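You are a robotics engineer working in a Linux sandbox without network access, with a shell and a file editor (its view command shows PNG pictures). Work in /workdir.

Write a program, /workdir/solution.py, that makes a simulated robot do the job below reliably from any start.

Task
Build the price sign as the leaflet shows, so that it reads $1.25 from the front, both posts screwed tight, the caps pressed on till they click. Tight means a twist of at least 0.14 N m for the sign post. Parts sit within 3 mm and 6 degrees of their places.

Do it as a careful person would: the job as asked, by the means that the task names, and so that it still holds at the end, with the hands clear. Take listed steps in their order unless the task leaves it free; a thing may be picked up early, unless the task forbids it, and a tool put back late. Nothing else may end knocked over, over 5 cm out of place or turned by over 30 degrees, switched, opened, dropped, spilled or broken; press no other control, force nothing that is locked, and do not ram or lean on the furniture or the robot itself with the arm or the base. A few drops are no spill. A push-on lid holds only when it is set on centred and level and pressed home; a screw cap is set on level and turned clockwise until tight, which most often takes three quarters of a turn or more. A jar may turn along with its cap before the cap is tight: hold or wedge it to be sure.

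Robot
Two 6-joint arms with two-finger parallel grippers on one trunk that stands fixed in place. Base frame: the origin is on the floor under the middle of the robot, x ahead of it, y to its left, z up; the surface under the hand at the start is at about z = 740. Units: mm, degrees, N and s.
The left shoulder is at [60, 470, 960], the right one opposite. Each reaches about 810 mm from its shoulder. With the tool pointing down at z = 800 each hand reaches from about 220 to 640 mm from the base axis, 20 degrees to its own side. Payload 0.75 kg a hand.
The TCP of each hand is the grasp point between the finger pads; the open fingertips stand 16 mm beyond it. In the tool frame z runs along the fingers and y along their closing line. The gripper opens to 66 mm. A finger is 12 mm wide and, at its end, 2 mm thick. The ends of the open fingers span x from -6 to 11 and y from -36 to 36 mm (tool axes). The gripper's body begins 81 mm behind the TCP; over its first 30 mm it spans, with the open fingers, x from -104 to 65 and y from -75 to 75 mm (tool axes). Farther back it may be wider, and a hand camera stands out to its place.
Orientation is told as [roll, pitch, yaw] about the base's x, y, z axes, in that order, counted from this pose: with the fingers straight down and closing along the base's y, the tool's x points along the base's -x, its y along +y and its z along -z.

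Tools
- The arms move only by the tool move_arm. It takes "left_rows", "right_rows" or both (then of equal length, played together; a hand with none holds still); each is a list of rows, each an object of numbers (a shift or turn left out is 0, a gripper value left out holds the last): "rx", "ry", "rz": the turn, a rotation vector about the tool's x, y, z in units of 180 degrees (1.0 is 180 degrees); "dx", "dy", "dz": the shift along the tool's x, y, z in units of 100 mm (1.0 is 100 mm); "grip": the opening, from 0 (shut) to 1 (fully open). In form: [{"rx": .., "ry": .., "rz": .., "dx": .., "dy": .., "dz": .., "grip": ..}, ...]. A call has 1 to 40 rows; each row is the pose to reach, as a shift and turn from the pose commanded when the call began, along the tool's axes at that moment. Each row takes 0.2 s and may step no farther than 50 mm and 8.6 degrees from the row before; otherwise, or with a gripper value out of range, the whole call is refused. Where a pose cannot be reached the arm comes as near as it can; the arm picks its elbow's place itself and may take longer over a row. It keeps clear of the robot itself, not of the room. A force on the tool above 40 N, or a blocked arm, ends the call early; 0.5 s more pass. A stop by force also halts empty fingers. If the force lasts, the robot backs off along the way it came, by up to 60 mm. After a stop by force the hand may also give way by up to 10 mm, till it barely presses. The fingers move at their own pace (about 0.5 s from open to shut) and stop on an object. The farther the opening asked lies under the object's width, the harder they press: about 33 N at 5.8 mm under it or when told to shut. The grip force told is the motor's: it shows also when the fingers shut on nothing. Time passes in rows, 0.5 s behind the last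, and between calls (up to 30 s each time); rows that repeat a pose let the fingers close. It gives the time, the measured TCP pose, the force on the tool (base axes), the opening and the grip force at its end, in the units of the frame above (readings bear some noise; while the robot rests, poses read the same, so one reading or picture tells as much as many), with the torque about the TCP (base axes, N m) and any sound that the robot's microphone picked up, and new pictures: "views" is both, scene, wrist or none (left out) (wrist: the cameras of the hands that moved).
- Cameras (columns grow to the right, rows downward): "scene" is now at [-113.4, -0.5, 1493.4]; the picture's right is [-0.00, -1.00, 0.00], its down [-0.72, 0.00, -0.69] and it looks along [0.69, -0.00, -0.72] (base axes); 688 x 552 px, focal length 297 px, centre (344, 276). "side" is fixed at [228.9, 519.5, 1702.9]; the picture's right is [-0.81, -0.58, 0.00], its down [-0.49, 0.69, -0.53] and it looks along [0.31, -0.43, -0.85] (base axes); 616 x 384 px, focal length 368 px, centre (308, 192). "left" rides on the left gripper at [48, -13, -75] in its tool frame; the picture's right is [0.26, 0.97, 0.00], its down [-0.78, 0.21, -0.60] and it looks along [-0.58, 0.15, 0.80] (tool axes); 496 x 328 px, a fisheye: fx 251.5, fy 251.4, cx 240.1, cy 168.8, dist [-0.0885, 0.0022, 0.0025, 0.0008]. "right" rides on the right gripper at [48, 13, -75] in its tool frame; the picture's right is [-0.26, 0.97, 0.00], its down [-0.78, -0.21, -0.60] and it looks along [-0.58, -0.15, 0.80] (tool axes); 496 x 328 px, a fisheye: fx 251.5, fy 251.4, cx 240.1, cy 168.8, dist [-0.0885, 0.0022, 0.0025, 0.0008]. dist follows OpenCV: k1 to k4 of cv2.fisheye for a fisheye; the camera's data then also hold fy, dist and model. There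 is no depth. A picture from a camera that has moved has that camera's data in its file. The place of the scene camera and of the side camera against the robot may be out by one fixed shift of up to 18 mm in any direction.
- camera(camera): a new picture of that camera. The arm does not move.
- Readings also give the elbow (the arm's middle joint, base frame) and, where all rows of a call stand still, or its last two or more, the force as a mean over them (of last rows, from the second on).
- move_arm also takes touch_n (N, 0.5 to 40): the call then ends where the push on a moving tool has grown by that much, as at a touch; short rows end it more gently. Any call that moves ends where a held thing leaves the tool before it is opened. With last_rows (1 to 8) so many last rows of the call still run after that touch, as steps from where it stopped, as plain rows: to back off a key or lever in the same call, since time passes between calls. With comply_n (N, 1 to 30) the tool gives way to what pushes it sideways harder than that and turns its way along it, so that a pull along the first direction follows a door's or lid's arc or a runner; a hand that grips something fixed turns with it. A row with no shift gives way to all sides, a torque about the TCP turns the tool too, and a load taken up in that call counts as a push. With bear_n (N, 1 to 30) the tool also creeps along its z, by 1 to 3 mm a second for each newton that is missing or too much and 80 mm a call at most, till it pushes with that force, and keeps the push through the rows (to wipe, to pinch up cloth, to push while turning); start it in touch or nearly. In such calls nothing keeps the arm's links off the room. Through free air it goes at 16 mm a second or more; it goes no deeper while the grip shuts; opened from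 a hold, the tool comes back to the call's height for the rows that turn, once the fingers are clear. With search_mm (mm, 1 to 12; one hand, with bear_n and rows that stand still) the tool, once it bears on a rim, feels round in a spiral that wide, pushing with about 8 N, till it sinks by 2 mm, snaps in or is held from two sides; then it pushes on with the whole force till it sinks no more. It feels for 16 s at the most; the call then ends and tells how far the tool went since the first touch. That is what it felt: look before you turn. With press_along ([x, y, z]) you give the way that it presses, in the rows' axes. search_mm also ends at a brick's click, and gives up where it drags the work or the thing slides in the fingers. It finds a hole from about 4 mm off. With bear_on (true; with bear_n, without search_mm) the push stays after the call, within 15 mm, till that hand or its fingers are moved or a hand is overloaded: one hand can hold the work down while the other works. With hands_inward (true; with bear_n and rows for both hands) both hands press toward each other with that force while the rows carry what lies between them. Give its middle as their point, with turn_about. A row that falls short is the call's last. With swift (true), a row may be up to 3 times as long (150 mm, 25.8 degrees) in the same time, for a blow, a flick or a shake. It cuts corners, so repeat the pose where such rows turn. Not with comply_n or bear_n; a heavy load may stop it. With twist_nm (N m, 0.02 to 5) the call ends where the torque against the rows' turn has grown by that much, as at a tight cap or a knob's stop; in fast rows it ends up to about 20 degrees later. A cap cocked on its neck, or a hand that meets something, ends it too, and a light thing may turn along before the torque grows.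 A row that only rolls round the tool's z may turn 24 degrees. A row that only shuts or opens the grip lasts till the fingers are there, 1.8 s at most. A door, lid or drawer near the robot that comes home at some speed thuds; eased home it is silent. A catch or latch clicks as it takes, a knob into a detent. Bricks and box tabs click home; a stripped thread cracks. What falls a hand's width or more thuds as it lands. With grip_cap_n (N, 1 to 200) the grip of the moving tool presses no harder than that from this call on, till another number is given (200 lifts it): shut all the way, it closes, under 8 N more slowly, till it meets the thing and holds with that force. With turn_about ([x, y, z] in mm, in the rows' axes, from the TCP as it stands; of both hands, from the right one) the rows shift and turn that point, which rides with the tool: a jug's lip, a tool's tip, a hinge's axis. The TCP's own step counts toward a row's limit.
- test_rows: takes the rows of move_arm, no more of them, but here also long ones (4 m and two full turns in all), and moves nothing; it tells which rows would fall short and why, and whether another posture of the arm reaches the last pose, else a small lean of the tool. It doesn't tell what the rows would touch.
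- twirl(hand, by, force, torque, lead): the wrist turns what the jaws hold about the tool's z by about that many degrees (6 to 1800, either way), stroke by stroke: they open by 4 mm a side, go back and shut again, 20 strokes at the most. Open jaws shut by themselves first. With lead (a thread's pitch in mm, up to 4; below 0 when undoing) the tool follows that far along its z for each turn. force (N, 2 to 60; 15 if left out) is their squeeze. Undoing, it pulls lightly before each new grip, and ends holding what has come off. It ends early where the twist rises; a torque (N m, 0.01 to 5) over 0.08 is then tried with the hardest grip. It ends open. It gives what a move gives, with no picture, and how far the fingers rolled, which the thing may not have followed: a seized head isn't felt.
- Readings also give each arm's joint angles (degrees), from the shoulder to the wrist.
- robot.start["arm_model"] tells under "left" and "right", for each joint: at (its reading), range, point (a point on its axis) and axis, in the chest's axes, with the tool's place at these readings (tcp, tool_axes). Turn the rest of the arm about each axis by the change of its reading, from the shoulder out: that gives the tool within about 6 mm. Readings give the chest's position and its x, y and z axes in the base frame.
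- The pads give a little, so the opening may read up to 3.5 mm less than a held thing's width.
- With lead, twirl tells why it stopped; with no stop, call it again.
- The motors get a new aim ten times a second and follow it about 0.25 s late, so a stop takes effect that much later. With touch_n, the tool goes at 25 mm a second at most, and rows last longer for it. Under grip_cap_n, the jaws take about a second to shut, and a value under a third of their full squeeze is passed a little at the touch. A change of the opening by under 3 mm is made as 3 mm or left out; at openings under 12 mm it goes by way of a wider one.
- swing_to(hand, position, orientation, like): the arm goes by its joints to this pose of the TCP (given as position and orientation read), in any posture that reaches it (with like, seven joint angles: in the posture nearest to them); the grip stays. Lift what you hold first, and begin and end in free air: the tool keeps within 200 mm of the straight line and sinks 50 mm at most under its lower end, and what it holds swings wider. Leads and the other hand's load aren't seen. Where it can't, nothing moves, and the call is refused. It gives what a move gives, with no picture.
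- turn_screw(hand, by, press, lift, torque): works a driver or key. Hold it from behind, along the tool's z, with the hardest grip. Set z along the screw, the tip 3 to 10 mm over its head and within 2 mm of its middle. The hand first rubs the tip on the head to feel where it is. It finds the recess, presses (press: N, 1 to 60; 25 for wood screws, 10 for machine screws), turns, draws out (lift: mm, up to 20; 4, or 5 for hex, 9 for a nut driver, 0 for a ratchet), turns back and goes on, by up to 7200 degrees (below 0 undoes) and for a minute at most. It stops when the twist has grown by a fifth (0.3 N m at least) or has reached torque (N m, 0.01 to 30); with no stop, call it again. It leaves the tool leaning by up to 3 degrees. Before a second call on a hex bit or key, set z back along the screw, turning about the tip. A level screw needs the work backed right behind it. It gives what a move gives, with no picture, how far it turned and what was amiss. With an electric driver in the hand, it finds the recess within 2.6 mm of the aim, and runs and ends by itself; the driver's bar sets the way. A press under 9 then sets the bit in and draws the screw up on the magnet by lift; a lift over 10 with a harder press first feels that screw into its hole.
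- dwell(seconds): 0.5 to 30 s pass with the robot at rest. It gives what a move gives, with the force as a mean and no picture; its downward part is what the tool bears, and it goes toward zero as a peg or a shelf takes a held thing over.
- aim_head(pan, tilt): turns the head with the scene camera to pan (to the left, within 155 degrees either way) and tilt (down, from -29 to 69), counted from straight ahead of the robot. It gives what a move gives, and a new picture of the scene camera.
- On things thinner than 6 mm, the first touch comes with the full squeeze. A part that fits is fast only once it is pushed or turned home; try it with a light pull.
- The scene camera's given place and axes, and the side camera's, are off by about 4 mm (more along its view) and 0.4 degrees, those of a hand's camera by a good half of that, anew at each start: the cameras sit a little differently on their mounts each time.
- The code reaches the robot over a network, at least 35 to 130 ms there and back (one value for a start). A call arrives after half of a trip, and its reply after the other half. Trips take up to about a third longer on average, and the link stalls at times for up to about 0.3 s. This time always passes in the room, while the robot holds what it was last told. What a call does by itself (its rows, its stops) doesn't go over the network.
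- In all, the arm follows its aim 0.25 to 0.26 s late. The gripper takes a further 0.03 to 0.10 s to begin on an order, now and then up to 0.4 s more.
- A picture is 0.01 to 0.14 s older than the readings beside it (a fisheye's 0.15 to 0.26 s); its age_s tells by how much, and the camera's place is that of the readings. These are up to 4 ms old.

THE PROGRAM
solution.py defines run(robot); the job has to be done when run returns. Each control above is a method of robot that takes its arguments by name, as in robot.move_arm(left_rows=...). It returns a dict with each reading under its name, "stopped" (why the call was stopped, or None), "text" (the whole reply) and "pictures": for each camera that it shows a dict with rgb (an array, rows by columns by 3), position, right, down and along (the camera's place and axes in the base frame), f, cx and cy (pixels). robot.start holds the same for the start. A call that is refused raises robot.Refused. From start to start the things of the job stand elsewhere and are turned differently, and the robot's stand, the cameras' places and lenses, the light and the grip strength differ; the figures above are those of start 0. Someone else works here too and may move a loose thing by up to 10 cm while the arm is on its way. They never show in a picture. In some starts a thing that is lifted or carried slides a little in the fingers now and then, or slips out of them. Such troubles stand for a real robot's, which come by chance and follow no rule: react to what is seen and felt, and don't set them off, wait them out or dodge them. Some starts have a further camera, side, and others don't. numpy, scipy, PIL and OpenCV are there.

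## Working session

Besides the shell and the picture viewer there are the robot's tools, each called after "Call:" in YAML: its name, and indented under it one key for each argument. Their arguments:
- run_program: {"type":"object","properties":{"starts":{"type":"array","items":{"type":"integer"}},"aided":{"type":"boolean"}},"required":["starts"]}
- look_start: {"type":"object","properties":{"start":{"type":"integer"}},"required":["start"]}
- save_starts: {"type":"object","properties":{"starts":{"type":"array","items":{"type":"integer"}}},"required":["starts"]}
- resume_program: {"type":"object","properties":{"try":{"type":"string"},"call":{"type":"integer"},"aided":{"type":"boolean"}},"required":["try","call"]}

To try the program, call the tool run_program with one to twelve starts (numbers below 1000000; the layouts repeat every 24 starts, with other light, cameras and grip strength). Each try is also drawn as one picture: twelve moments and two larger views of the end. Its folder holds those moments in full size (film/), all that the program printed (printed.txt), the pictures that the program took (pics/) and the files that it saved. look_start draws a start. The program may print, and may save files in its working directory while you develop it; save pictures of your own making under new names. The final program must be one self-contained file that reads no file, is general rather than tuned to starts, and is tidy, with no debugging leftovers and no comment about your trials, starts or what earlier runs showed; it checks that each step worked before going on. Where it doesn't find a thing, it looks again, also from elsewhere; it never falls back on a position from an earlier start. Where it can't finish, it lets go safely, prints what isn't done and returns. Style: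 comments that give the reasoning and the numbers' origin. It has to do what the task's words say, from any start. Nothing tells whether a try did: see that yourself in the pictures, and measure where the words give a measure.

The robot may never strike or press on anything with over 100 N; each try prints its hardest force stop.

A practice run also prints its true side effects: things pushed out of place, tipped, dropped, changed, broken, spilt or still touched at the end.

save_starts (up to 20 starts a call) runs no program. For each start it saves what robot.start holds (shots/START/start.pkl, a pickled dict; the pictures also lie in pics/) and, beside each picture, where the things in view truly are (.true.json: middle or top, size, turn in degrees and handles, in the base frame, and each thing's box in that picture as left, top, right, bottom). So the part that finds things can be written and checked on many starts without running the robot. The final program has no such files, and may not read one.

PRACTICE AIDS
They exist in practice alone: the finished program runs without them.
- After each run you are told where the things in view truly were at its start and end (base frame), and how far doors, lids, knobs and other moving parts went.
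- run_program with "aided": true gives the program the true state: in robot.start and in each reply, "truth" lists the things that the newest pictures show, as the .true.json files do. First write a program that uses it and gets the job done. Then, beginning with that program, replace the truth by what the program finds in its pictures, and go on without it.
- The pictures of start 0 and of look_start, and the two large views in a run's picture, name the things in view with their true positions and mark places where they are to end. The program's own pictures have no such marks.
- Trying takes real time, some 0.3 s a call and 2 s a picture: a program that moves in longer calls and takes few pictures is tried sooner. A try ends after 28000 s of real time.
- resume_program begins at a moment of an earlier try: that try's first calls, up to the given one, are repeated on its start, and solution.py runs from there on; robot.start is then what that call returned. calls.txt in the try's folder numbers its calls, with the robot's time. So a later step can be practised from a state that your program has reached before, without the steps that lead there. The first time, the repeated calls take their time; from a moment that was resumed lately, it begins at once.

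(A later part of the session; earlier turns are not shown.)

```bash
cd /workdir && cat mk.py && cat src/rec.py && cat src/n_job.py
```

```text
# mk.py 'dev_main args' [checkpoint.pkl]: development solution.py ;  mk.py final
import sys, base64, zlib
from dev import source
s = source()
if sys.argv[1] != 'final':
    s += open('/workdir/src/rec.py').read()
    if len(sys.argv) > 2:
        s += "RESUME = (%d, zlib.decompress(base64.b64decode(%r)))\n" % (int(sys.argv[2].split('/')[-1][:4]), base64.b64encode(zlib.compress(open(sys.argv[2], 'rb').read())))
    s += open(sys.argv[1]).read() if sys.argv[1].endswith('.py') else 'run = dev_main(%s)\n' % sys.argv[1]
open('/workdir/solution.py', 'w').write(s); compile(s, 'solution.py', 'exec'); print(len(s))
# ---- development only ----
import pickle, zlib, time, traceback, os, base64, sys, io
np.set_printoptions(precision=2, suppress=True, linewidth=220)
LOG = open('log.txt', 'w')
def log(*a):
    print(*a, file=LOG); LOG.flush()
class TimeUp(Exception): pass
class Recorder:
    def __init__(s, robot, n=0, limit=1e9):
        s._r = robot; s.start = robot.start; s.Refused = robot.Refused; s.n = n; s.clock = 0; s.truth = {}; s.limit = limit
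        s.file = open('log.pk', 'wb'); s.keep('start', {}, robot.start)
    def keep(s, name, kw, r):
        r = dict(r)
        if r.get('pictures'): r['pictures'] = {k: dict(p, rgb=cv2.imencode('.png', np.asarray(p['rgb']), [cv2.IMWRITE_PNG_COMPRESSION, 1])[1]) for k, p in r['pictures'].items()}
        pickle.dump((name, kw, r, s.n), s.file); s.file.flush()
    def note(s, tag, data): pickle.dump(('note', tag, data, s.n), s.file)
    def __getattr__(s, name):
        f = getattr(s._r, name)
        def g(**kw):
            if s.clock > s.limit: raise TimeUp()
            s.n += 1
            try: r = f(**kw)
            except s.Refused as e: log(f'  #{s.n} REFUSED {name}', str(e)[:300]); s.n -= REFUSED_NOT_COUNTED; raise
            s.keep(name, kw, r); s.clock = r.get('clock', s.clock)
            if name == 'camera':
                for t in r.get('truth') or []: s.truth[t['name'], round(t['centre'][0] / 8), round(t['centre'][1] / 8)] = (s.n, t)
            opts = {k: v for k, v in kw.items() if not k.endswith('_rows') and k not in ('like', 'position', 'orientation', 'seconds', 'camera')}
            known = ('clock', 'left_', 'right_', 'chest', 'head pan', 'truth', 'left joints allow', 'right joints allow', 'taken', 'stops so far')
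            extra = ' / '.join(l for l in r['text'].split('\n') if not l.startswith(known))[:500]
            if r.get('stopped') or extra or (opts and name not in ('swing_to', 'aim_head')):
                h = kw.get('hand', 'left' if 'left_rows' in kw else 'right')
                log(f'  #{s.n} t={s.clock} {name} {h} {opts} -> p{r.get(h + "_position")} F{r.get(h + "_contact_force")} T{r.get(h + "_torque")} w{r.get(h + "_grip_width")} |', extra)
            return r
        return g
REFUSED_NOT_COUNTED = 0
def dev_draw(view, outlines, scale=2, gamma=0.7):
    im = (255 * (view.rgb[..., ::-1] / 255) ** gamma).astype(np.uint8)
    im = cv2.resize(im, None, fx=scale, fy=scale, interpolation=cv2.INTER_CUBIC)
    for o, good in outlines:
        if not len(o.pixels): continue
        ok = (o.weights * (np.abs(o.offsets) < 1.0)).max(1) > 0.15
        for p, g in zip(o.pixels, ok):
            cv2.circle(im, tuple(np.round(((p + .5) * scale - .5) * 16).astype(int)), 11, ((0, 255, 0) if g else (255, 0, 255)) if good else (255, 255, 0), -1, cv2.LINE_AA, 4)
    return im[::-1, ::-1] if view.dist is not None else im
def dev_state(job):
    return dict(arms={h: (a.q.copy(), a.opening, a.pose.copy(), a.camera.pose.copy()) for h, a in job.arms.items()},
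                bodies=[(b.kind, b.pose.copy(), b.lost, getattr(b.parent, 'hand', None) or (job.bodies.index(b.parent) if b.parent else None)) for b in job.bodies])
SHORT = {'tile rail': 'Trail', 'grooved rail': 'Grail', 'point tile': 'pt', 'header card': 'head', 'foot card': 'foot'}
def dev_pickle(job):
    ids = {id(v): ('g', k) for k, v in globals().items() if isinstance(v, type) and v.__module__ == Body.__module__}
    ids.update({id(v): ('s', k) for k, v in SHAPES.items()}); ids[id(job.robot)] = ('r', 0); ids[id(job.views)] = ('v', 0)
    class P(pickle.Pickler):
        def persistent_id(self, o): return ids.get(id(o))
    reply = job.reply; job.reply = {k: v for k, v in reply.items() if k != 'pictures'}
    f = io.BytesIO(); P(f).dump(job); job.reply = reply
    return f.getvalue()
def dev_dump(job, tag):
    os.makedirs('ck', exist_ok=True); r = job.robot
    open(f'ck/{r.n:04d}_{"".join(c if c.isalnum() else "_" for c in tag)}.pkl', 'wb').write(dev_pickle(job))
def dev_load(robot, blob):
    class U(pickle.Unpickler):
        def persistent_load(self, k): return globals()[k[1]] if k[0] == 'g' else SHAPES[k[1]] if k[0] == 's' else robot if k[0] == 'r' else []
    return U(io.BytesIO(blob)).load()
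def trace(cls, name, before=None, after=None):
    f = getattr(cls, name)
    def say(mark, self, g, *a, **k):
        try: log(f' {mark}{name} #{self.robot.n} t={self.robot.clock}', g(self, *a, **k))
        except Exception as e: log('trace failed', name, repr(e))
    def g(self, *a, **k):
        if before: say('>', self, before, *a, **k)
        out = f(self, *a, **k)
        if after: say('<', self, after, out, *a, **k)
        return out
    setattr(cls, name, g)
def truth_of(R, part, far=30):
    c = carry(part.pose, (part.shape.low + part.shape.high) / 2); key = part.kind.split()[-1]
    ts = [(n, t) for n, t in R.robot.truth.values() if length(np.array(t['centre']) - c) < far and t['name'].endswith(key)]
    if not ts: return f'est {c.round(1)}'
    n, t = max(ts, key=lambda x: (x[0], -length(np.array(x[1]['centre']) - c)))
    return f"est {c.round(1)} true@{n} {t['centre']} yaw {t['yaw']} tilt {t['tilt']}"
def f2(v): return '[' + ' '.join('%.2f' % x for x in np.ravel(v)) + ']'
def dev_patch():
    study0, picture0, enter0 = Room.study, Room.picture, Fitting.enter
    def study(self, view, camera):
        t = time.process_time(); r = self.robot; name = getattr(camera.parent, 'hand', 'scene'); n = getattr(view, 'n', r.n)
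        if KEEP_BELIEFS: r.note('before', (n, name, zlib.compress(dev_pickle(self), 1)))
        out = study0(self, view, camera)
        log(f'    look #{n} {name[0]}:', ', '.join(f'{SHORT.get(b.kind, b.kind)}{"*" * isinstance(b.parent, Arm)} {m.share:.2f}/{len(m.outline.pixels)} d{length(m.moved[:3]):.1f}' for b, m in out.items()))
        os.makedirs('dbg', exist_ok=True); cv2.imwrite(f'dbg/{n:04d}_{name}.jpg', dev_draw(view, [(m.outline, m.share >= SEEN) for m in out.values()]))
        r.note('look', (n, name, dev_state(self)))
        return out
    def picture(self, arm):
        v = picture0(self, arm); v.n = self.robot.n; return v
    def enter(self, arm, seat, rim, depth, *a, **k):
        SEAT[:] = [seat]; log(f' >enter #{self.robot.n} t={self.robot.clock}', arm.hand, arm.held.kind, rim, depth)
        try: return enter0(self, arm, seat, rim, depth, *a, **k)
        finally: SEAT.clear()
    Room.study, Room.picture, Fitting.enter = study, picture, enter
    def wrap_it(f, name):
        def g(self, a, *x, **k):
            out = f(self, a, *x, **k)
            if SEAT and a.held: log(f'     {"nudge" if k.get("push") is not None else "slide" if name == "follow" else name} #{self.robot.n}', f2(SEAT[0].miss(a.held)), 'sd', f2(np.sqrt(np.diag(self.belief.doubt(a.held, SEAT[0].parent)))[:3]) if name == 'check_hold' else '', 'F', self.reply[a.hand + '_contact_force'], 'w', a.opening)
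            return out
        return g
    for name, cls in (('follow', Rig), ('check_hold', Handling)): setattr(cls, name, wrap_it(getattr(cls, name), name))
    trace(Siting, 'pull', lambda R, b, st, sp: (int(sp[0, 0]), st[0], st[-1], len(st)), lambda R, o, b, st, sp: (o, state_of(b.pose)))
    trace(Finding, 'search', None, lambda R, o, b, v, c: (b.kind, o, truth_of(R, b) if o else ''))
    trace(Finding, 'peer', lambda R, p, *a: p)
    trace(Finding, 'read_tiles', None, lambda R, o, r: {k: (t.place[0, 3].round(), t.place[1, 3].round()) for k, t in o.items()})
    trace(Handling, 'take', lambda R, a, p, g: (a.hand, p.kind, g.point, g.yaw, g.pitch, truth_of(R, p)), lambda R, o, a, p, g: (a.opening, f2(gap(pose(), p.place @ g.place))))
    trace(Handling, 'set_down', lambda R, a, g, p: (a.hand, a.held.kind, state_of(p)))
    trace(Handling, 'clasp', None, lambda R, o, a, g, w: (w, a.opening, R.reply[a.hand + '_grasp_force']))
    trace(Building, 'roll', None, lambda R, o, a, to, **k: (round(to), a.q[5].round(1), o, a.pose[:3, 3], a.opening))
    trace(Building, 'foot_grip', None, lambda R, o, p, t: (o[0].hand, o[1].yaw, o[1].pitch, truth_of(R, p), dict((k.kind, round(v)) for k, v in R.turned.items() if k is p)))
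    trace(Fitting, 'watch', None, lambda R, o, w, t, p: (R.other(w).pose[:3, 3] - p, R.other(w).pose[:3, 2]))
    trace(Fitting, 'is_home', None, lambda R, o, p, s: (p.kind, o, f2(s.miss(p)), truth_of(R, p)))
    trace(Fitting, 'press', lambda R, a, f: (a.hand, f, a.pose[:3, 3], R.reply[a.hand + '_contact_force']), lambda R, o, a, f: (o, a.pose[:3, 3]))
    trace(Fitting, 'press_on', lambda R, p, x, f: (p.kind, x, f))
    trace(Rig, 'relax', lambda R, a: (a.hand, a.q, 'F', R.reply[a.hand + '_contact_force'], 'T', R.reply[a.hand + '_torque'], 'w', a.opening))
    trace(Rig, 'anchor', lambda R, a: (a.hand, a.q), lambda R, o, a: a.q)
    trace(Job, 'get_clear', lambda R: [(b.kind, b.pose[:3, 3].round()) for b in R.bodies if b.lost])
SEAT, KEEP_BELIEFS, RESUME = [], True, None
def dev_main(limit=1400, tries=3, skip=(), last=None):
    def run(robot):
        global TRIES, print
        TRIES = tries; dev_patch(); r = Recorder(robot, RESUME[0] if RESUME else 0, limit); report = []; say = print
        def print(*a, file=None):
            if file: return say(*a, file=file)
            e = sys.exc_info()[1]; where = ' '.join(f.name for f in traceback.extract_tb(e.__traceback__)[1:] if f.name != 'g') if e else ''
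            log(f'!! #{r.n} t={r.clock}', *a, '@', where); report.append(' '.join(map(str, a))[:90])
        try:
            R = dev_load(r, RESUME[1]) if RESUME else Job(r)
            for i, (name, step) in enumerate(R.steps()):
                if i < getattr(R, 'dev_step', 0) or any(s in name for s in skip): continue
                R.dev_step = i; dev_dump(R, name); log(f'== {name} #{r.n} t={r.clock} cpu={time.process_time():.0f}')
                if not R.attempt(name, step):
                    report.append('FAILED ' + name); log('FAILED', name)
                    if i < 4 or any(a.held for a in R.arms.values()): break
                if last and last in name: break
            log(f'== finish #{r.n} t={r.clock}'); R.finish()
            for b in R.bodies: log('   end', b.kind, f2(gap(R.base.pose, b.pose)), truth_of(R, b))
        except Exception as e: log(traceback.format_exc()); report.append('EXC ' + repr(e)[:100])
        say(f't={r.clock}', '; '.join(report))
    return run
# ---------------------------------------------------------------------------
# The job: the steps in the leaflet's order, each tried again after a mishap.
# ---------------------------------------------------------------------------

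KIT = ("rack", "stand", "base", "tile rail", "grooved rail", "cap", "cap", "post", "post")
TRIES = 6


class Job(Building):
    @property
    def mishaps(self):
        """Besides a failed step or a refused call, a fit to a poor picture may break down in its arithmetic."""
        return Stuck, self.robot.Refused, ValueError, cv2.error

    def steps(self):
        yield "finding the parts", self.survey
        yield "bringing the base within reach", lambda: self.place_base(self.base)
        for side, x in (("right", STUD_X), ("left", -STUD_X)):
            yield "screwing on the %s post" % side, functools.partial(self.mount_post, x)
        for side, x in (("right", STUD_X), ("left", -STUD_X)):
            yield "tightening the %s post" % side, functools.partial(self.tighten, x)
        yield "the tile rail", functools.partial(self.hang_rail, "tile rail")
        yield "bringing the grooved rail within reach", functools.partial(self.gather_rail, "grooved rail")
        for sign, x in zip(PRICE, SLOT_X):
            yield "the tile '%s'" % sign, functools.partial(self.slot_tile, sign, x)
        yield "the grooved rail", functools.partial(self.hang_rail, "grooved rail")
        for side, x in (("right", STUD_X), ("left", -STUD_X)):
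            yield "the %s cap" % side, functools.partial(self.press_cap, x)
        yield "the header card", self.slot_header
        yield "setting the header upright", self.right_header
        yield "the foot card", self.slot_foot_card
        yield "a last look at the header", self.right_header

    def survey(self):
        if self.base is None:
            for arm in self.arms.values():
                self.swing(arm, REST[arm.hand])
                self.calibrate_camera(arm)
            self.call("aim_head", pan=0, tilt=48)
            for kind in KIT:
                self.expect(kind)
            self.base = self.all("base")[0]
        self.find(24)
        lost = sorted({body.kind for body in self.bodies if body.lost})
        if lost:
            raise Stuck("not found: " + ", ".join(lost))
        self.tiles, self.surveyed = self.read_tiles(self.all("rack")[0]), True

    def get_clear(self):
        """After a mishap: notes what has slipped out, and takes both hands away from what they were at."""
        for arm in self.arms.values():
            if arm.held is not None and not self.holds(arm):
                part, arm.held = arm.held, None
                self.belief.attach(part, None)
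                part.lost = True
            if arm.held is not None:
                self.lift(arm)
            elif self.room(arm, arm.q, self.obstacles(arm, other_arm=False), 15) < 15:
                self.back_off(arm, 60)

    def attempt(self, name, step):
        """Does a step, after a mishap again from a new look at everything. Tells whether it is done."""
        for tries in range(TRIES):
            try:
                if tries:
                    self.get_clear()
                    self.look(*self.arms.values())
                if self.base is not None:
                    self.views = self.views if tries else []
                    self.find(14 if tries else 5)
                step()
                return True
            except self.mishaps as trouble:
                print("%s: %s" % (name, trouble))
        return False

    def finish(self):
        """Sets what is still held down on a free spot of the table and takes the hands clear."""
        for arm, _ in itertools.product(self.arms.values(), range(3)):
            try:
                self.get_clear()
                if arm.held is not None:
                    self.relocate(arm.held, footprint(self.base))
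                self.withdraw(arm)
            except self.mishaps as trouble:
                print("clearing the %s hand: %s" % (arm.hand, trouble))

    def work(self):
        steps = list(self.steps())
        try:
            while steps and self.attempt(*steps[0]):
                steps.pop(0)
        finally:
            self.finish()
            print("Not done: " + ", ".join(name for name, _ in steps) if steps else "The sign is built and reads " + PRICE)


def run(robot):
    Job(robot).work()
```

```bash
cd /workdir && cat src/j_handling.py
```

```text
# ---------------------------------------------------------------------------
# Handling: choosing a grip that serves at both ends of a move, taking, and setting down.
# ---------------------------------------------------------------------------

COMPASS = range(0, 360, 30)


class Grip:
    """The tool's pose in a part's frame: point lies between the pads, depth mm from the TCP toward the tips."""

    def __init__(self, point, yaw, pitch, depth, width, gape, cost, lean=0.0):
        self.point, self.yaw, self.pitch, self.width, self.cost = np.array(point, float), yaw, pitch, width, cost
        self.opening = width + gape
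        self.place = pose(point, tool_axes(yaw, pitch)) @ pose((-PAD_MIDDLE, 0, -depth))
        # Leaning is for the approach alone; the shutting fingers set the part square again.
        self.approach = pose(point, tool_axes(yaw, pitch) @ rot_x(lean)) @ pose((-PAD_MIDDLE, 0, -depth))


def rail_grips():
    """Near its ends the hand may also lean about the rail, which reaches some 40 mm farther."""
    return [Grip((x, 0, 11 + abs(lean) / 4.5), yaw, pitch, depth, 21, 20 - abs(lean) / 3,
                 abs(x) / 30 + abs(pitch) / 25 + (pitch < 0) + depth / 3 + abs(lean) / 4, lean)
            for x in (0, -20, 20, -50, 50, -80, 80) for yaw in (0, 180)
            for pitch in (0, 15, 30, 45, 58, -15, -30, -45) for depth in (9, 12)
            for lean in ((0, -7, 7, -13, 13) if abs(x) == 80 and depth == 9 else (0,))]


def tile_grips(width):
    """By the edges from the front: only a tool that points forward reaches the rack's back row."""
    return [Grip((0, 0, 66), 90, pitch, 10.5, width, 11, abs(pitch - 44) / 6) for pitch in range(26, 57, 6)]


def card_grips(height, xs, pitches):
    """By the faces. The stand is at the end of the arm's reach, but a leaning hand pries at the card in its slot."""
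    return [Grip((x, 0, height), yaw, pitch, 8, 4, 18, abs(x) / 30 + abs(pitch) / 30 + abs(lean), lean)
            for x in xs for yaw in (0, 180) for pitch in pitches for lean in (0, -2, 2, -3.5, 3.5, -5, 5, -7, 7)]


GRIPS = {
    # Upright, the post's axis is the wrist's, so that a roll of the wrist screws it in.
    "post": [Grip((2, 0, 93) @ rot_z(-yaw) * (-1, -1, 1), yaw, 0, 0, 12.6, 26, 0) for yaw in COMPASS]
    + [Grip((0, 0, 78), yaw, pitch, 4, 12.6, 26, 1 + abs(pitch) / 30 + (pitch < 0))
       for yaw in COMPASS for pitch in (25, 45, 60, 75, -45, -60, -75)]
    # A fallen one is taken near its centre of weight, 43 mm from its foot, with the fingertips short of the table.
    + [Grip((0, 0, z), 90 - 90 * way, way * pitch, depth, 12.6, 18, depth / 2 + (pitch > 90))
       for z, depth in ((60, 10.5), (85, 12.5)) for way in (1, -1) for pitch in (50, 58, 66, 74, 82, 95, 110, 125, 140)],
    "cap": [Grip((0, 0, 7), yaw, pitch, depth, 20, 20, pitch / 15 + depth / 3)
            for yaw in COMPASS for pitch in (0, 15, 30, 45) for depth in (12, 14)],
    "tile rail": rail_grips(),
    "grooved rail": rail_grips(),
    "tile": tile_grips(36),
    "point tile": tile_grips(20),
    "header card": card_grips(71, (0, -25, 25), range(-45, 46, 15)),
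    "foot card": card_grips(43, (0,), (0,)),
}


class Errand:
    """Where a part is to go: poses that are equally good, the height of the straight way down to them,
    the hands that may bring it, and the grips that suit."""

    def __init__(self, places, rise, hands=HANDS, suits=lambda grip: True, play=8.0):
        self.places, self.rise, self.hands, self.suits, self.play = places, rise, hands, suits, play


def spun(kind, place):
    """The poses in which a part looks the same."""
    turns = COMPASS if kind in ROUND else (0, 180) if kind.endswith("rail") else (0,)
    return [place @ pose(R=rot_z(angle)) for angle in turns]


def stands(part):
    """Whether it can stand on the table by itself, as tiles and cards cannot."""
    return not part.kind.endswith(("tile", "card"))


def stand_off(shape, grip):
    """How far back along its fingers the tool must be to have them 20 mm clear of the part."""
    points = carry(inverse(grip.place), shape.skin)
    return FINGERTIP + 20 - min(points[np.abs(points[:, 0]) < 25, 2].min(), 0)


def state_of(place):
    return np.array([*place[:2, 3], yaw_of(place)])


def footprint(body):
    """Points of a thing's outline on the table."""
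    return carry(body.pose, body.shape.skin)[:, :2]


class Handling(Finding):
    def ease(self, arm, tools, obstacles, opening, part):
        """How comfortable these tool poses are (larger is better), or None if one is not possible.
        A part that cannot be set down in a better place may use up the margins, at a price."""
        least_reserve, least_room = (0, 1.0) if stands(part) else (-5, -1.5)
        postures = []
        for T in tools:
            postures.append(arm.aim(T, 1))
            if reserve(postures[-1]) < least_reserve or np.abs(postures[-1] - postures[0]).max() > 70:
                return None
        room, spare = 16.0, min(20, *map(reserve, postures))
        for q, T in zip(postures, tools):
            solids = arm.solids(q, opening, T)
            if above_table(solids[:2]) < 1.2 or above_table(solids[2:]) < 10:
                return None
            # The fingers' place is known best, so they may come closest.
            room = min(room, clearance(solids[2:], obstacles, room + 4) - 4, clearance(solids[:2], obstacles, room))
            if room < least_room:
                return None
        return room / 5 + spare / 6 + 3 * min(room - 1, 0) + min(spare, 0) - 3 * (room < 1 or spare < 0)

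    def ease_of_taking(self, arm, part, place, grip):
        tool = place @ grip.approach
        tools = [tool, tool @ pose((0, 0, -stand_off(part.shape, grip))), shifted(tool, 25 * UP)]
        return self.ease(arm, tools, self.obstacles(arm, [part], other_arm=False), grip.opening, part)

    def easiest_place(self, arm, part, grip, errand):
        obstacles, best = self.obstacles(arm, [part], other_arm=False), (None, None)
        for place in errand.places:
            tool = place @ grip.place
            tools = [tool, shifted(tool, errand.rise * UP), tool @ pose((0, 0, -stand_off(part.shape, grip) + 15))]
            ease = self.ease(arm, tools, obstacles, grip.width + errand.play, part)
            if ease is not None:
                # Of equally easy poses the one that leaves the wrist near the middle of its range.
                ease -= abs(arm.aim(tool, 1)[5]) / 200 if part.kind in ROUND else 0
                best = max(best, (ease, place), key=lambda pair: -99 if pair[0] is None else pair[0])
        return best

    def takings(self, part, place, errand, most):
        """The best few (score, arm, grip) with which the part can be taken from a place."""
        found = []
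        for grip in sorted(filter(errand.suits, GRIPS[part.kind]), key=lambda grip: grip.cost):
            if len(found) >= most and grip.cost > 6.6 - sorted(score for score, _, _ in found)[-most]:
                break  # no ease can make up for this cost
            for hand in errand.hands:
                ease = self.ease_of_taking(self.arms[hand], part, place, grip)
                if ease is not None:
                    roll = self.arms[hand].aim(place @ grip.approach, 1)[5]
                    found.append((ease - grip.cost - abs(roll) / 150, self.arms[hand], grip))
        return sorted(found, key=lambda item: -item[0])

    def choose(self, part, errand, takings, tries=4):
        """The (arm, grip, place) that is best over both ends, or None."""
        found = []
        for score, arm, grip in takings:
            ease, place = self.easiest_place(arm, part, grip, errand)
            if ease is not None:
                found.append((score + ease, arm, grip, place))
                if len(found) >= tries:
                    break
        return max(found, key=lambda item: item[0])[1:] if found else None

    def spots(self, part, rest, keep_clear):
        """Free places on the table for a part that rests so; those first from which it is easily brought to the base."""
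        toward = np.array((380, 400) if part.kind in ROUND else (300, -20))
        others = [footprint(body) for body in self.bodies if body is not part and body.parent is None]
        taken = cKDTree(np.vstack(others + [keep_clear]))
        # A post is laid across the left arm's reach, where the hand can lean far along it.
        yaws = range(-90, 90, 15) if part.kind not in ROUND else (0,) if upright(rest) else (75, 255)
        grid = itertools.product(range(240, 580, 20), range(-360, 620, 20), yaws)
        outline, berth = carry(rest, part.shape.skin[::3]), 55 if part.kind in ROUND else 28
        for x, y, yaw in sorted(grid, key=lambda spot: length(spot[:2] - toward)):
            points = carry(standing(x, y, yaw), outline)[:, :2]
            if points[:, 0].min() > 215 and points[:, 1].min() > -400 and taken.query(points)[0].min() > berth:
                yield standing(x, y, yaw) @ rest

    def parking(self, part, takings, spots, then):
        """The (arm, grip, place) for the first of the spots that suits the errand that follows, else for any."""
        fallback = None
        for spot in itertools.islice(spots, 150):
            step = self.choose(part, Errand(spun(part.kind, spot), 30, play=20), takings, 2)
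            if step and (then is None or self.choose(part, then, self.takings(part, spot, then, 2), 1)):
                return step
            fallback = fallback or step
        return fallback

    def relocate(self, part, keep_clear, then=None):
        """Stands a part on a free spot. A fallen post that cannot be stood up from where it lies is laid elsewhere."""
        takings = self.ways_to_take(part, Errand([], 0), 12)[:30]
        step = self.parking(part, takings, self.spots(part, pose(), keep_clear), then)
        if step is None and not upright(part.pose):
            step = self.parking(part, takings, self.spots(part, FALLEN, keep_clear), None)
        if step is None:
            raise Stuck("the %s cannot be moved from where it is" % part.kind)
        arm, grip, place = step
        self.take(arm, part, grip)
        self.set_down(arm, grip, place)

    def ways_to_take(self, part, errand, most):
        if part.missing:
            raise Stuck("the %s is not found" % part.kind)
        if isinstance(part.parent, Arm):
            arm = part.parent
            return [(0.0, arm, arm.hold)] if arm.hand in errand.hands and errand.suits(arm.hold) else []
        return self.takings(part, part.pose, errand, most)

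    def plan(self, part, errand):
        return self.choose(part, errand, self.ways_to_take(part, errand, 4))

    def fetch(self, part, errand, keep_clear):
        """Takes a part in a grip that suits the errand, if need be after setting it down within reach."""
        for _ in range(4):
            step = self.plan(part, errand)
            if step:
                self.take(step[0], part, step[1])
                return step
            if not stands(part):
                break
            self.relocate(part, keep_clear, errand)
        raise Stuck("no grip on the %s suits" % part.kind)

    def steer(self, arm, goal, shift, angle, tries=2):
        """Small moves until the tool is within so many mm and degrees of a pose. Tells whether it was so at once."""
        for done in range(tries):
            miss = gap(arm.pose, goal)
            if length(miss[:3]) < shift and length(miss[3:]) < angle:
                return done == 0
            self.slide(arm, goal, 40)
        return False

    def confirm(self, part, *arms):
        if self.look(*arms).get(part, 0.0) < SEEN:
            # The next look is to search more widely.
            self.belief.loosen(part, self.slack(part))
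            part.checked = False
            raise Stuck("the %s is not where it was" % part.kind)

    def approach(self, arm, goal, distances, opening=None):
        """Travels to the first of these distances from which goal(distance) can be reached, and gives it."""
        for distance in distances:
            if reserve(arm.aim(goal(distance))) > -3:
                break
        self.travel(arm, goal(distance), opening, distance)
        return distance

    def close_in(self, arm, part, grip):
        """Brings the open fingers round a part, looking twice on the way."""
        away = stand_off(part.shape, grip)

        def goal(back=0.0):
            return part.pose @ grip.approach @ pose((0, 0, -back))

        self.approach(arm, goal, (away + 15, away, away - 10), FULL_OPENING)
        self.confirm(part, arm)
        self.slide(arm, goal(away - 12), 70, grip.opening)
        self.confirm(part, arm)
        self.steer(arm, goal(away - 12), 2.0, 2.0)
        if self.slide(arm, goal(), 50):
            raise Stuck("the fingers ran into something at the %s" % part.kind)
        self.steer(arm, goal(), 1.2, 1.2)

    def clasp(self, arm, grip, what):
        self.grip(arm, 0)
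        if not grip.width - 3.5 < arm.opening < grip.width + 2:
            shut = arm.opening
            self.grip(arm, grip.opening)
            raise Stuck("the fingers shut to %.1f mm on the %s" % (shut, what))

    def take(self, arm, part, grip):
        if arm.held is not part:
            self.close_in(arm, part, grip)
            self.clasp(arm, grip, part.kind)
            self.belief.attach(part, arm)
            arm.held, arm.hold = part, grip
            self.square_up(arm, grip)
            self.lift(arm)
        self.check_hold(arm)

    def lift(self, arm):
        """Lifts the held part straight up, till it is clear of what it stood in or hung on."""
        part, obstacles = arm.held, self.obstacles(arm, other_arm=False)
        clear = (h for h in range(25, 140, 10) if clearance([(part.shape, shifted(part.pose, h * UP))], obstacles, 4) >= 4)
        height = next(clear, 25)
        for share in (1.0, 0.75, 0.55):
            path = self.line(arm, shifted(arm.pose, share * height * UP))
            if path:
                return self.follow(arm, path, 50, free=False)

    def square_up(self, arm, grip):
        """The pads have centred the part and turned its faces to theirs."""
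        part = arm.held
        seat = part.place @ grip.place
        ideal = pose((seat[0, 3], 0, seat[2, 3]), rot_y(turn_of(seat[:3, :3])[1])) @ inverse(grip.place)
        self.belief.put(part, arm, ideal, np.zeros(6))
        self.belief.loosen(part, spread_about(grip.place, sigmas((1.2, 0.4, 1.2), (0.7, 2.0, 0.7)) * flushness(part)))

    def holds(self, arm):
        """Fingers that are not shut still have the part, if only by an end or a corner."""
        return arm.held is not None and arm.opening > 0.8

    def check_hold(self, arm, *eyes, jolted=True):
        if not self.holds(arm):
            raise Stuck("the %s has slipped out" % arm.held.kind)
        self.belief.loosen(arm.held, self.slack(arm.held) / (9 if jolted else 60))
        self.confirm(arm.held, arm, *eyes)

    def tool_for(self, arm, place):
        """The tool's pose that brings the held part to a place."""
        return place @ inverse(arm.held.place)

    def let_go(self, arm, opening):
        part, arm.held = arm.held, None
        self.grip(arm, opening)
        self.belief.attach(part, None, sigmas(1.0, 1.0))

    def back_off(self, arm, by):
        """Draws the hand back along its fingers, or more steeply if that would bring it near a standing post."""
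        posts = [(POST_BERTH[False], post.pose) for post in self.all("post")
                 if post.parent is None and length((post.pose - arm.pose)[:2, 3]) > 25]
        needed = clearance(arm.solids(), posts, 6) - 1
        for share, steepness in itertools.product((1.0, 0.7, 0.4), (0, 1, 9)):
            path = self.line(arm, shifted(arm.pose, by * share * unit(steepness * UP - arm.pose[:3, 2])))
            if path and all(clearance(arm.solids(q), posts, 6) >= needed for q in path):
                return self.follow(arm, path, 80)

    def set_down(self, arm, grip, place):
        part = arm.held
        self.travel(arm, self.tool_for(arm, shifted(place, 25 * UP)))
        self.check_hold(arm)
        self.slide(arm, self.tool_for(arm, shifted(place, 5 * UP)), 50)
        self.slide(arm, self.tool_for(arm, shifted(place, -1.5 * UP)), 25, free=False)
        self.let_go(arm, grip.opening)
        self.lay(part, resting(part.pose), 3.5, 1.5)
        self.back_off(arm, stand_off(part.shape, grip))
        self.confirm(part, arm)
```

```bash
cd /workdir && cat src/m_build.py
```

```text
# ---------------------------------------------------------------------------
# The leaflet's steps. Each can be called again after a mishap and goes on from what has been done.
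# ---------------------------------------------------------------------------

POST_SEAT, POST_LOOSE = 16.2, 5.1  # the foot's height when screwed down, and how much higher it stands before
TILE_SLOT_DEPTH, CARD_SLOT_DEPTH = 14.0, 11.0
ROLL_FROM, ROLL_TO = 160.0, -164.0  # the left wrist's range for a clockwise stroke
THREAD = 1440.0  # degrees from the first turn to the seat
TIGHT = 0.23  # N m; with the joints' friction a loose post reads up to 0.21, a tight one 0.27 and more
CAGE = 8.0  # an opening that leaves a card 2 mm on either side


class Building(Fitting):
    def __init__(self, robot):
        super().__init__(robot)
        self.base, self.tiles = None, {}
        self.chosen, self.turned, self.snapped = {}, collections.Counter(), {}

    def pick(self, kind, x):
        """Which of two equal parts goes to the stud at x: until one has been taken, the nearer that stands ready."""
        if (kind, x) not in self.chosen or self.chosen[kind, x].parent is None:
            self.chosen[kind, x] = min((body for body in self.all(kind) if body.parent is None), key=lambda body: (
                body.lost, not upright(body.pose), length(gap(self.base.pose, body.pose)[:2])))
        return self.chosen[kind, x]

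    def fetch_for(self, part, seat, errand):
        arm, grip, place = self.fetch(part, errand, footprint(self.base))
        seat.spin_like(place)
        return arm, grip

    def roll(self, arm, to, **options):
        """Rolls the wrist alone to a joint angle."""
        by = ROLL_SIGN[arm.hand] * (to - arm.q[5])
        count = int(abs(by) / 22) + 1
        return self.play(arm, [arm.command @ pose(R=rot_z(by * (i + 1) / count)) for i in range(count)], **options)

    def wind_back(self, arm, seat, hold):
        """Spins a post's seat, so that a tool at hold on the post has a whole stroke ahead of it."""
        q = arm.aim(seat.pose(POST_LOOSE) @ hold)
        if q is None:
            raise Stuck("the stud is out of reach")
        seat.place = seat.place @ pose(R=rot_z(-ROLL_SIGN[arm.hand] * (ROLL_FROM - q[5])))

    def post_seat(self, x):
        return Seat(self.base, (x, STUD_Y, POST_SEAT), STUD_TOP - POST_SEAT)

    def mount_post(self, x):
        post, seat, arm, grip = self.pick("post", x), self.post_seat(x), self.left, GRIPS["post"][0]
        if post.parent is self.base:
            self.wind_back(arm, seat, grip.place)
            post.place = pose(post.place[:3, 3], seat.place[:3, :3])
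            self.close_in(arm, post, grip)
        else:
            if arm.held is None and not self.riders(self.base):
                self.place_base(self.base)  # every look tells more about the arm's reach
            errand = Errand(spun("post", seat.pose(POST_LOOSE)), 35, ("left",), lambda grip: grip.pitch == 0)
            arm, grip = self.fetch_for(post, seat, errand)
            self.wind_back(arm, seat, inverse(post.place))
            self.bring(arm, seat)
            self.enter(arm, seat, seat.entry, 5)
            self.slide(arm, self.tool_for(arm, seat.pose(POST_LOOSE - 1)), 25, free=False)
            self.turned[post] = 0
        self.screw_down(arm, post, seat, grip)

    def screw_down(self, arm, post, seat, grip):
        """Strokes of the wrist, until the twist rises where the thread should end, and at once again in a new grip."""
        stops = 0
        for _ in range(16):
            if arm.held is None:
                self.clasp(arm, grip, "post")
                arm.held, arm.hold = post, grip
                self.belief.attach(post, arm)
            # A post that is off the wrist's axis would be levered; it is taken anew instead.
            if length(post.place[:2, 2]) < np.radians(2.0) and length(carry(post.place, UP * 50)[:2]) < 2.5:
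                start, stopped = arm.q[5], self.roll(arm, ROLL_TO, twist_nm=0.1)
                firm = arm.opening > grip.width - 6  # it may have rolled out of the pads
                stroke = (start - arm.q[5]) * (1 if firm else 0.5)
                self.turned[post] += stroke
                stops = (stops if stroke < 90 else 0) + 1 if firm and "torque" in (stopped or "") else 0
            self.relax(arm)
            height = np.clip(seat.miss(post)[2], 0, POST_LOOSE)
            self.let_go(arm, grip.opening)
            self.belief.put(post, self.base, seat.place @ pose(UP * height), sigmas((0.25, 0.25, 1.0), (0.3, 0.3, 0)))
            self.belief.loosen(self.base, on_table(self.base, 0.4, 0.2))
            if stops >= (2 if self.turned[post] > THREAD - 300 else 4) or self.turned[post] > 2 * THREAD:
                break
            self.roll(arm, ROLL_FROM)
            self.confirm(post, arm, self.other(arm))
            self.steer(arm, post.pose @ grip.place, 1.0, 1.0)
        self.back_off(arm, 80)  # if it is not down, the tightening will tell

    def tighten(self, x):
        """The pads slip on the post's middle at about the twist that is asked; on its foot they bear twice that."""
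        post, tried = self.pick("post", x), []
        for _ in range(3):
            arm, grip = self.foot_grip(post, tried)
            tried.append(grip.yaw)
            self.close_in(arm, post, grip)
            hold = inverse(post.pose) @ arm.pose

            def sweep(*angles):
                return [arm.aim(post.pose @ pose(R=rot_z(-angle)) @ hold) for angle in angles]

            self.clasp(arm, grip, "post's foot")
            self.follow(arm, sweep(*range(4, 29, 4)), 50, free=False)
            tight = self.reply[arm.hand + "_torque"][2] > TIGHT and arm.opening > grip.width - 5
            self.relax(arm)
            self.grip(arm, grip.opening)
            self.belief.loosen(self.base, on_table(self.base, 3.0, 1.5))
            self.back_off(arm, 65)
            self.confirm(post, arm)
            if tight and post.place[2, 3] < POST_SEAT + 2:
                self.belief.pin(post, self.post_seat(x).place, sigmas(0.2, (0.1, 0.1, 0)))
                return
        self.mount_post(x)
        raise Stuck("the post does not get tight")

    def foot_grip(self, post, tried):
        """The joints' friction, which shows in the twist, differs with the posture; so each try takes a new one."""
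        options = []
        for arm, yaw, pitch in itertools.product(self.arms.values(), range(0, 360, 15), (45, 52, 59)):
            grip = Grip((0, 0, 24), yaw, pitch, 3, 26, 22, 0)
            tools = [post.pose @ pose(R=rot_z(-angle)) @ grip.place for angle in (0, 15, 30)]
            ease = self.ease(arm, tools, self.obstacles(arm, [post], other_arm=False), grip.opening, post)
            if ease is not None and self.ease_of_taking(arm, post, post.pose, grip) is not None:
                used = sum(abs(wrap(yaw - old)) < 25 for old in tried)
                options.append((ease - abs(arm.aim(tools[1], 1)[3]) / 40 - 2 * used, arm, grip))
        if not options:
            raise Stuck("no hand reaches the post's foot")
        return max(options, key=lambda option: option[0])[1:]

    def rail_task(self, kind):
        rest = POST_FOOT if kind == "tile rail" else POST_SHOULDER
        seat = Seat(self.base, (0, STUD_Y, POST_SEAT + rest), POST_TOP - rest, (-STUD_X, STUD_X))
        return seat, Errand(spun(kind, seat.pose()), seat.entry + 22, suits=lambda grip: abs(grip.point[0]) <= 20)

    def gather_rail(self, kind):
        """Brings a far rail within reach while there is still room to move it."""
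        rail, errand = self.all(kind)[0], self.rail_task(kind)[1]
        for _ in range(2):
            if isinstance(rail.parent, Arm) or self.plan(rail, errand) is None:
                self.relocate(rail, footprint(self.base), errand)

    def placed(self, part, seat):
        """Whether a part that an earlier try has left in its seat is home; if not, it is taken out again."""
        if part.parent is not seat.parent:
            return False
        seat.spin_like(part.pose)
        self.peer(seat.pose()[:3, 3], [])
        home = self.is_home(part, seat)
        if home:
            self.fix_in(part, seat)
        return home

    def hang_rail(self, kind):
        rail, (seat, errand) = self.all(kind)[0], self.rail_task(kind)
        if self.placed(rail, seat):
            return
        arm, grip = self.fetch_for(rail, seat, errand)
        # The holding hand's camera sees the end that lies ahead of it; the other hand watches the end behind.
        self.bring(arm, seat, (STUD_X * np.sign(grip.place[0, 0]), 0, 0))
        self.enter(arm, seat, seat.entry, 5)
        if kind == "tile rail":
            shoulder = POST_SHOULDER - POST_FOOT
            self.slide(arm, self.tool_for(arm, seat.pose(shoulder + HOVER)), 40, free=False)
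            self.enter(arm, seat, shoulder, 5)
        self.slide(arm, self.tool_for(arm, seat.pose(-1.5)), 40, free=False)
        self.leave(arm, seat, grip.opening, 45)
        self.settle(rail, seat)

    def slot_in(self, kind, x, depth, ends=(0.0,)):
        """A seat in a rail that faces the front, whichever way round the rail hangs."""
        rail = self.all(kind)[0]
        seat = Seat(rail, (x, 0, RAIL_HEIGHT[kind] - depth), depth, ends)
        seat.place = pose(R=rot_z(180 * round(yaw_of(rail.place) / 180))) @ seat.place
        return seat

    def slot_tile(self, sign, x):
        tile, seat = self.tiles[sign], self.slot_in("tile rail", x, TILE_SLOT_DEPTH)
        if self.placed(tile, seat):
            return
        # The slot is only 1 mm longer than the tile, so a corner goes in first, a little short of the slot's end.
        # The lean also keeps a finger off the tile on the left; in the last slot, more would put the other on the post.
        lean = pose((-0.3, -0.3, 0), rot_y(2 if x == SLOT_X[-1] else 4))
        arm, grip = self.fetch_for(tile, seat, Errand([seat.pose(seat.entry - 3) @ lean], 26, ("right",), play=0))
        self.bring(arm, seat, lean=lean)
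        self.enter(arm, seat, seat.entry, 7, lean)
        self.leave(arm, seat, grip.width + 4, 35)
        self.settle(tile, seat)

    def press_cap(self, x):
        cap, rest = self.pick("cap", x), POST_SHOULDER + RAIL_HEIGHT["grooved rail"]
        seat = Seat(self.pick("post", x), (0, 0, rest), POST_TOP - rest)
        if cap.parent is not seat.parent:
            arm, grip = self.fetch_for(cap, seat, Errand(spun("cap", seat.pose(1)), 32))
            self.bring(arm, seat)
            self.enter(arm, seat, seat.entry, 4)
            clicks = self.clicks
            self.slide(arm, self.tool_for(arm, seat.pose(1.5)), 25, free=False)
            self.press(arm, 36)
            self.snapped[cap] = self.clicks > clicks
            self.leave(arm, seat, grip.opening, 40)
        # The cap may have slid up between the pads; on its top the fingers can press as hard as the arm may.
        for _ in range(2):
            self.snapped[cap] = self.snapped[cap] or self.press_on(cap, 0, 51)
        # One that is down after these pushes has clicked unheard.
        seat.spin_like(cap.pose)
        if not self.is_home(cap, seat) and not self.snapped[cap]:
            raise Stuck("the cap does not click on")

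    def header_seat(self):
        return self.slot_in("grooved rail", 0, CARD_SLOT_DEPTH, (-50, 50))

    def slot_header(self):
        card, seat = self.all("header card")[0], self.header_seat()
        if self.placed(card, seat):
            return
        arm, grip = self.fetch_for(card, seat, Errand([seat.pose(3)], 25))
        self.bring(arm, seat, (50 * np.sign(grip.place[0, 0]), 0, 0))
        self.enter(arm, seat, seat.entry, 6)
        self.slide(arm, self.tool_for(arm, seat.pose(0)), 25, free=False)
        self.relax(arm)
        hold = inverse(card.place)
        self.let_go(arm, CAGE)
        self.steady(arm, card, seat, hold)
        self.settle(card, seat)

    def steady(self, arm, card, seat, hold):
        """The header can lean by 6 degrees in its slots, but within 3 it rights itself. The fingers keep it
        within that till it is at rest."""
        self.rest_in(card, seat)
        self.steer(arm, seat.pose() @ hold, 1.0, 1.0)
        self.grip(arm, CAGE)
        self.call("dwell", seconds=1.0)
        self.grip(arm, 24)
        self.back_off(arm, 40)

    def right_header(self):
        """Leaning by 4 degrees, its middle would be 3 mm out of place. Each look measures the lean afresh."""
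        card, seat, tried = self.all("header card")[0], self.header_seat(), []
        for tries in range(4):
            self.fix_in(card, seat)
            self.belief.loosen(card, spread_about(pose(UP * CARD_SLOT_DEPTH / 2), sigmas(0.1, (3.0, 0.1, 0.1))))
            if self.peer(carry(card.pose, (0, 0, 40)), tried).get(card, 0.0) < SEEN:
                self.confirm(card, *self.arms.values())
            if abs(seat.miss(card)[3]) < 2.8:
                return self.fix_in(card, seat)
            takings = self.takings(card, card.pose, Errand([], 0), 3)
            if not takings or tries == 3:
                raise Stuck("the header card leans")
            _, arm, grip = takings[0]
            self.close_in(arm, card, grip)
            self.steady(arm, card, seat, grip.place)

    def slot_foot_card(self):
        """Upright over this slot the gripper's bar would meet the header. So the card goes in leaning forward,
        as far as the slot's mouth lets it; then the front finger tips it up, and it drops."""
        card, lean, depth = self.all("foot card")[0], pose(R=rot_x(18.5)), 3.5
        seat = Seat(self.base, (0, FOOT_SLOT_Y, BASE_TOP - CARD_SLOT_DEPTH), CARD_SLOT_DEPTH)
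        if self.placed(card, seat):
            return
        arm, _ = self.fetch_for(card, seat, Errand([seat.pose(seat.entry - depth) @ lean], 25))
        self.bring(arm, seat, lean=lean)
        self.enter(arm, seat, seat.entry, depth, lean)
        # Opened to 13 mm and leaning by 26 degrees, the front tip pushes 1 mm past upright and the rear finger is clear.
        tips = carry(inverse(card.place), (PAD_MIDDLE, 0, FINGERTIP))[2]
        tipped = self.tool_for(arm, seat.pose(seat.entry - 2.5) @ pose((0, 4.8, tips), rot_x(26)) @ pose(-tips * UP))
        arm.held = None
        self.rest_in(card, seat)
        self.slide(arm, tipped, 20, 13, free=False)
        self.back_off(arm, 40)
        self.grip(arm, FULL_OPENING)
        self.settle(card, seat)
```

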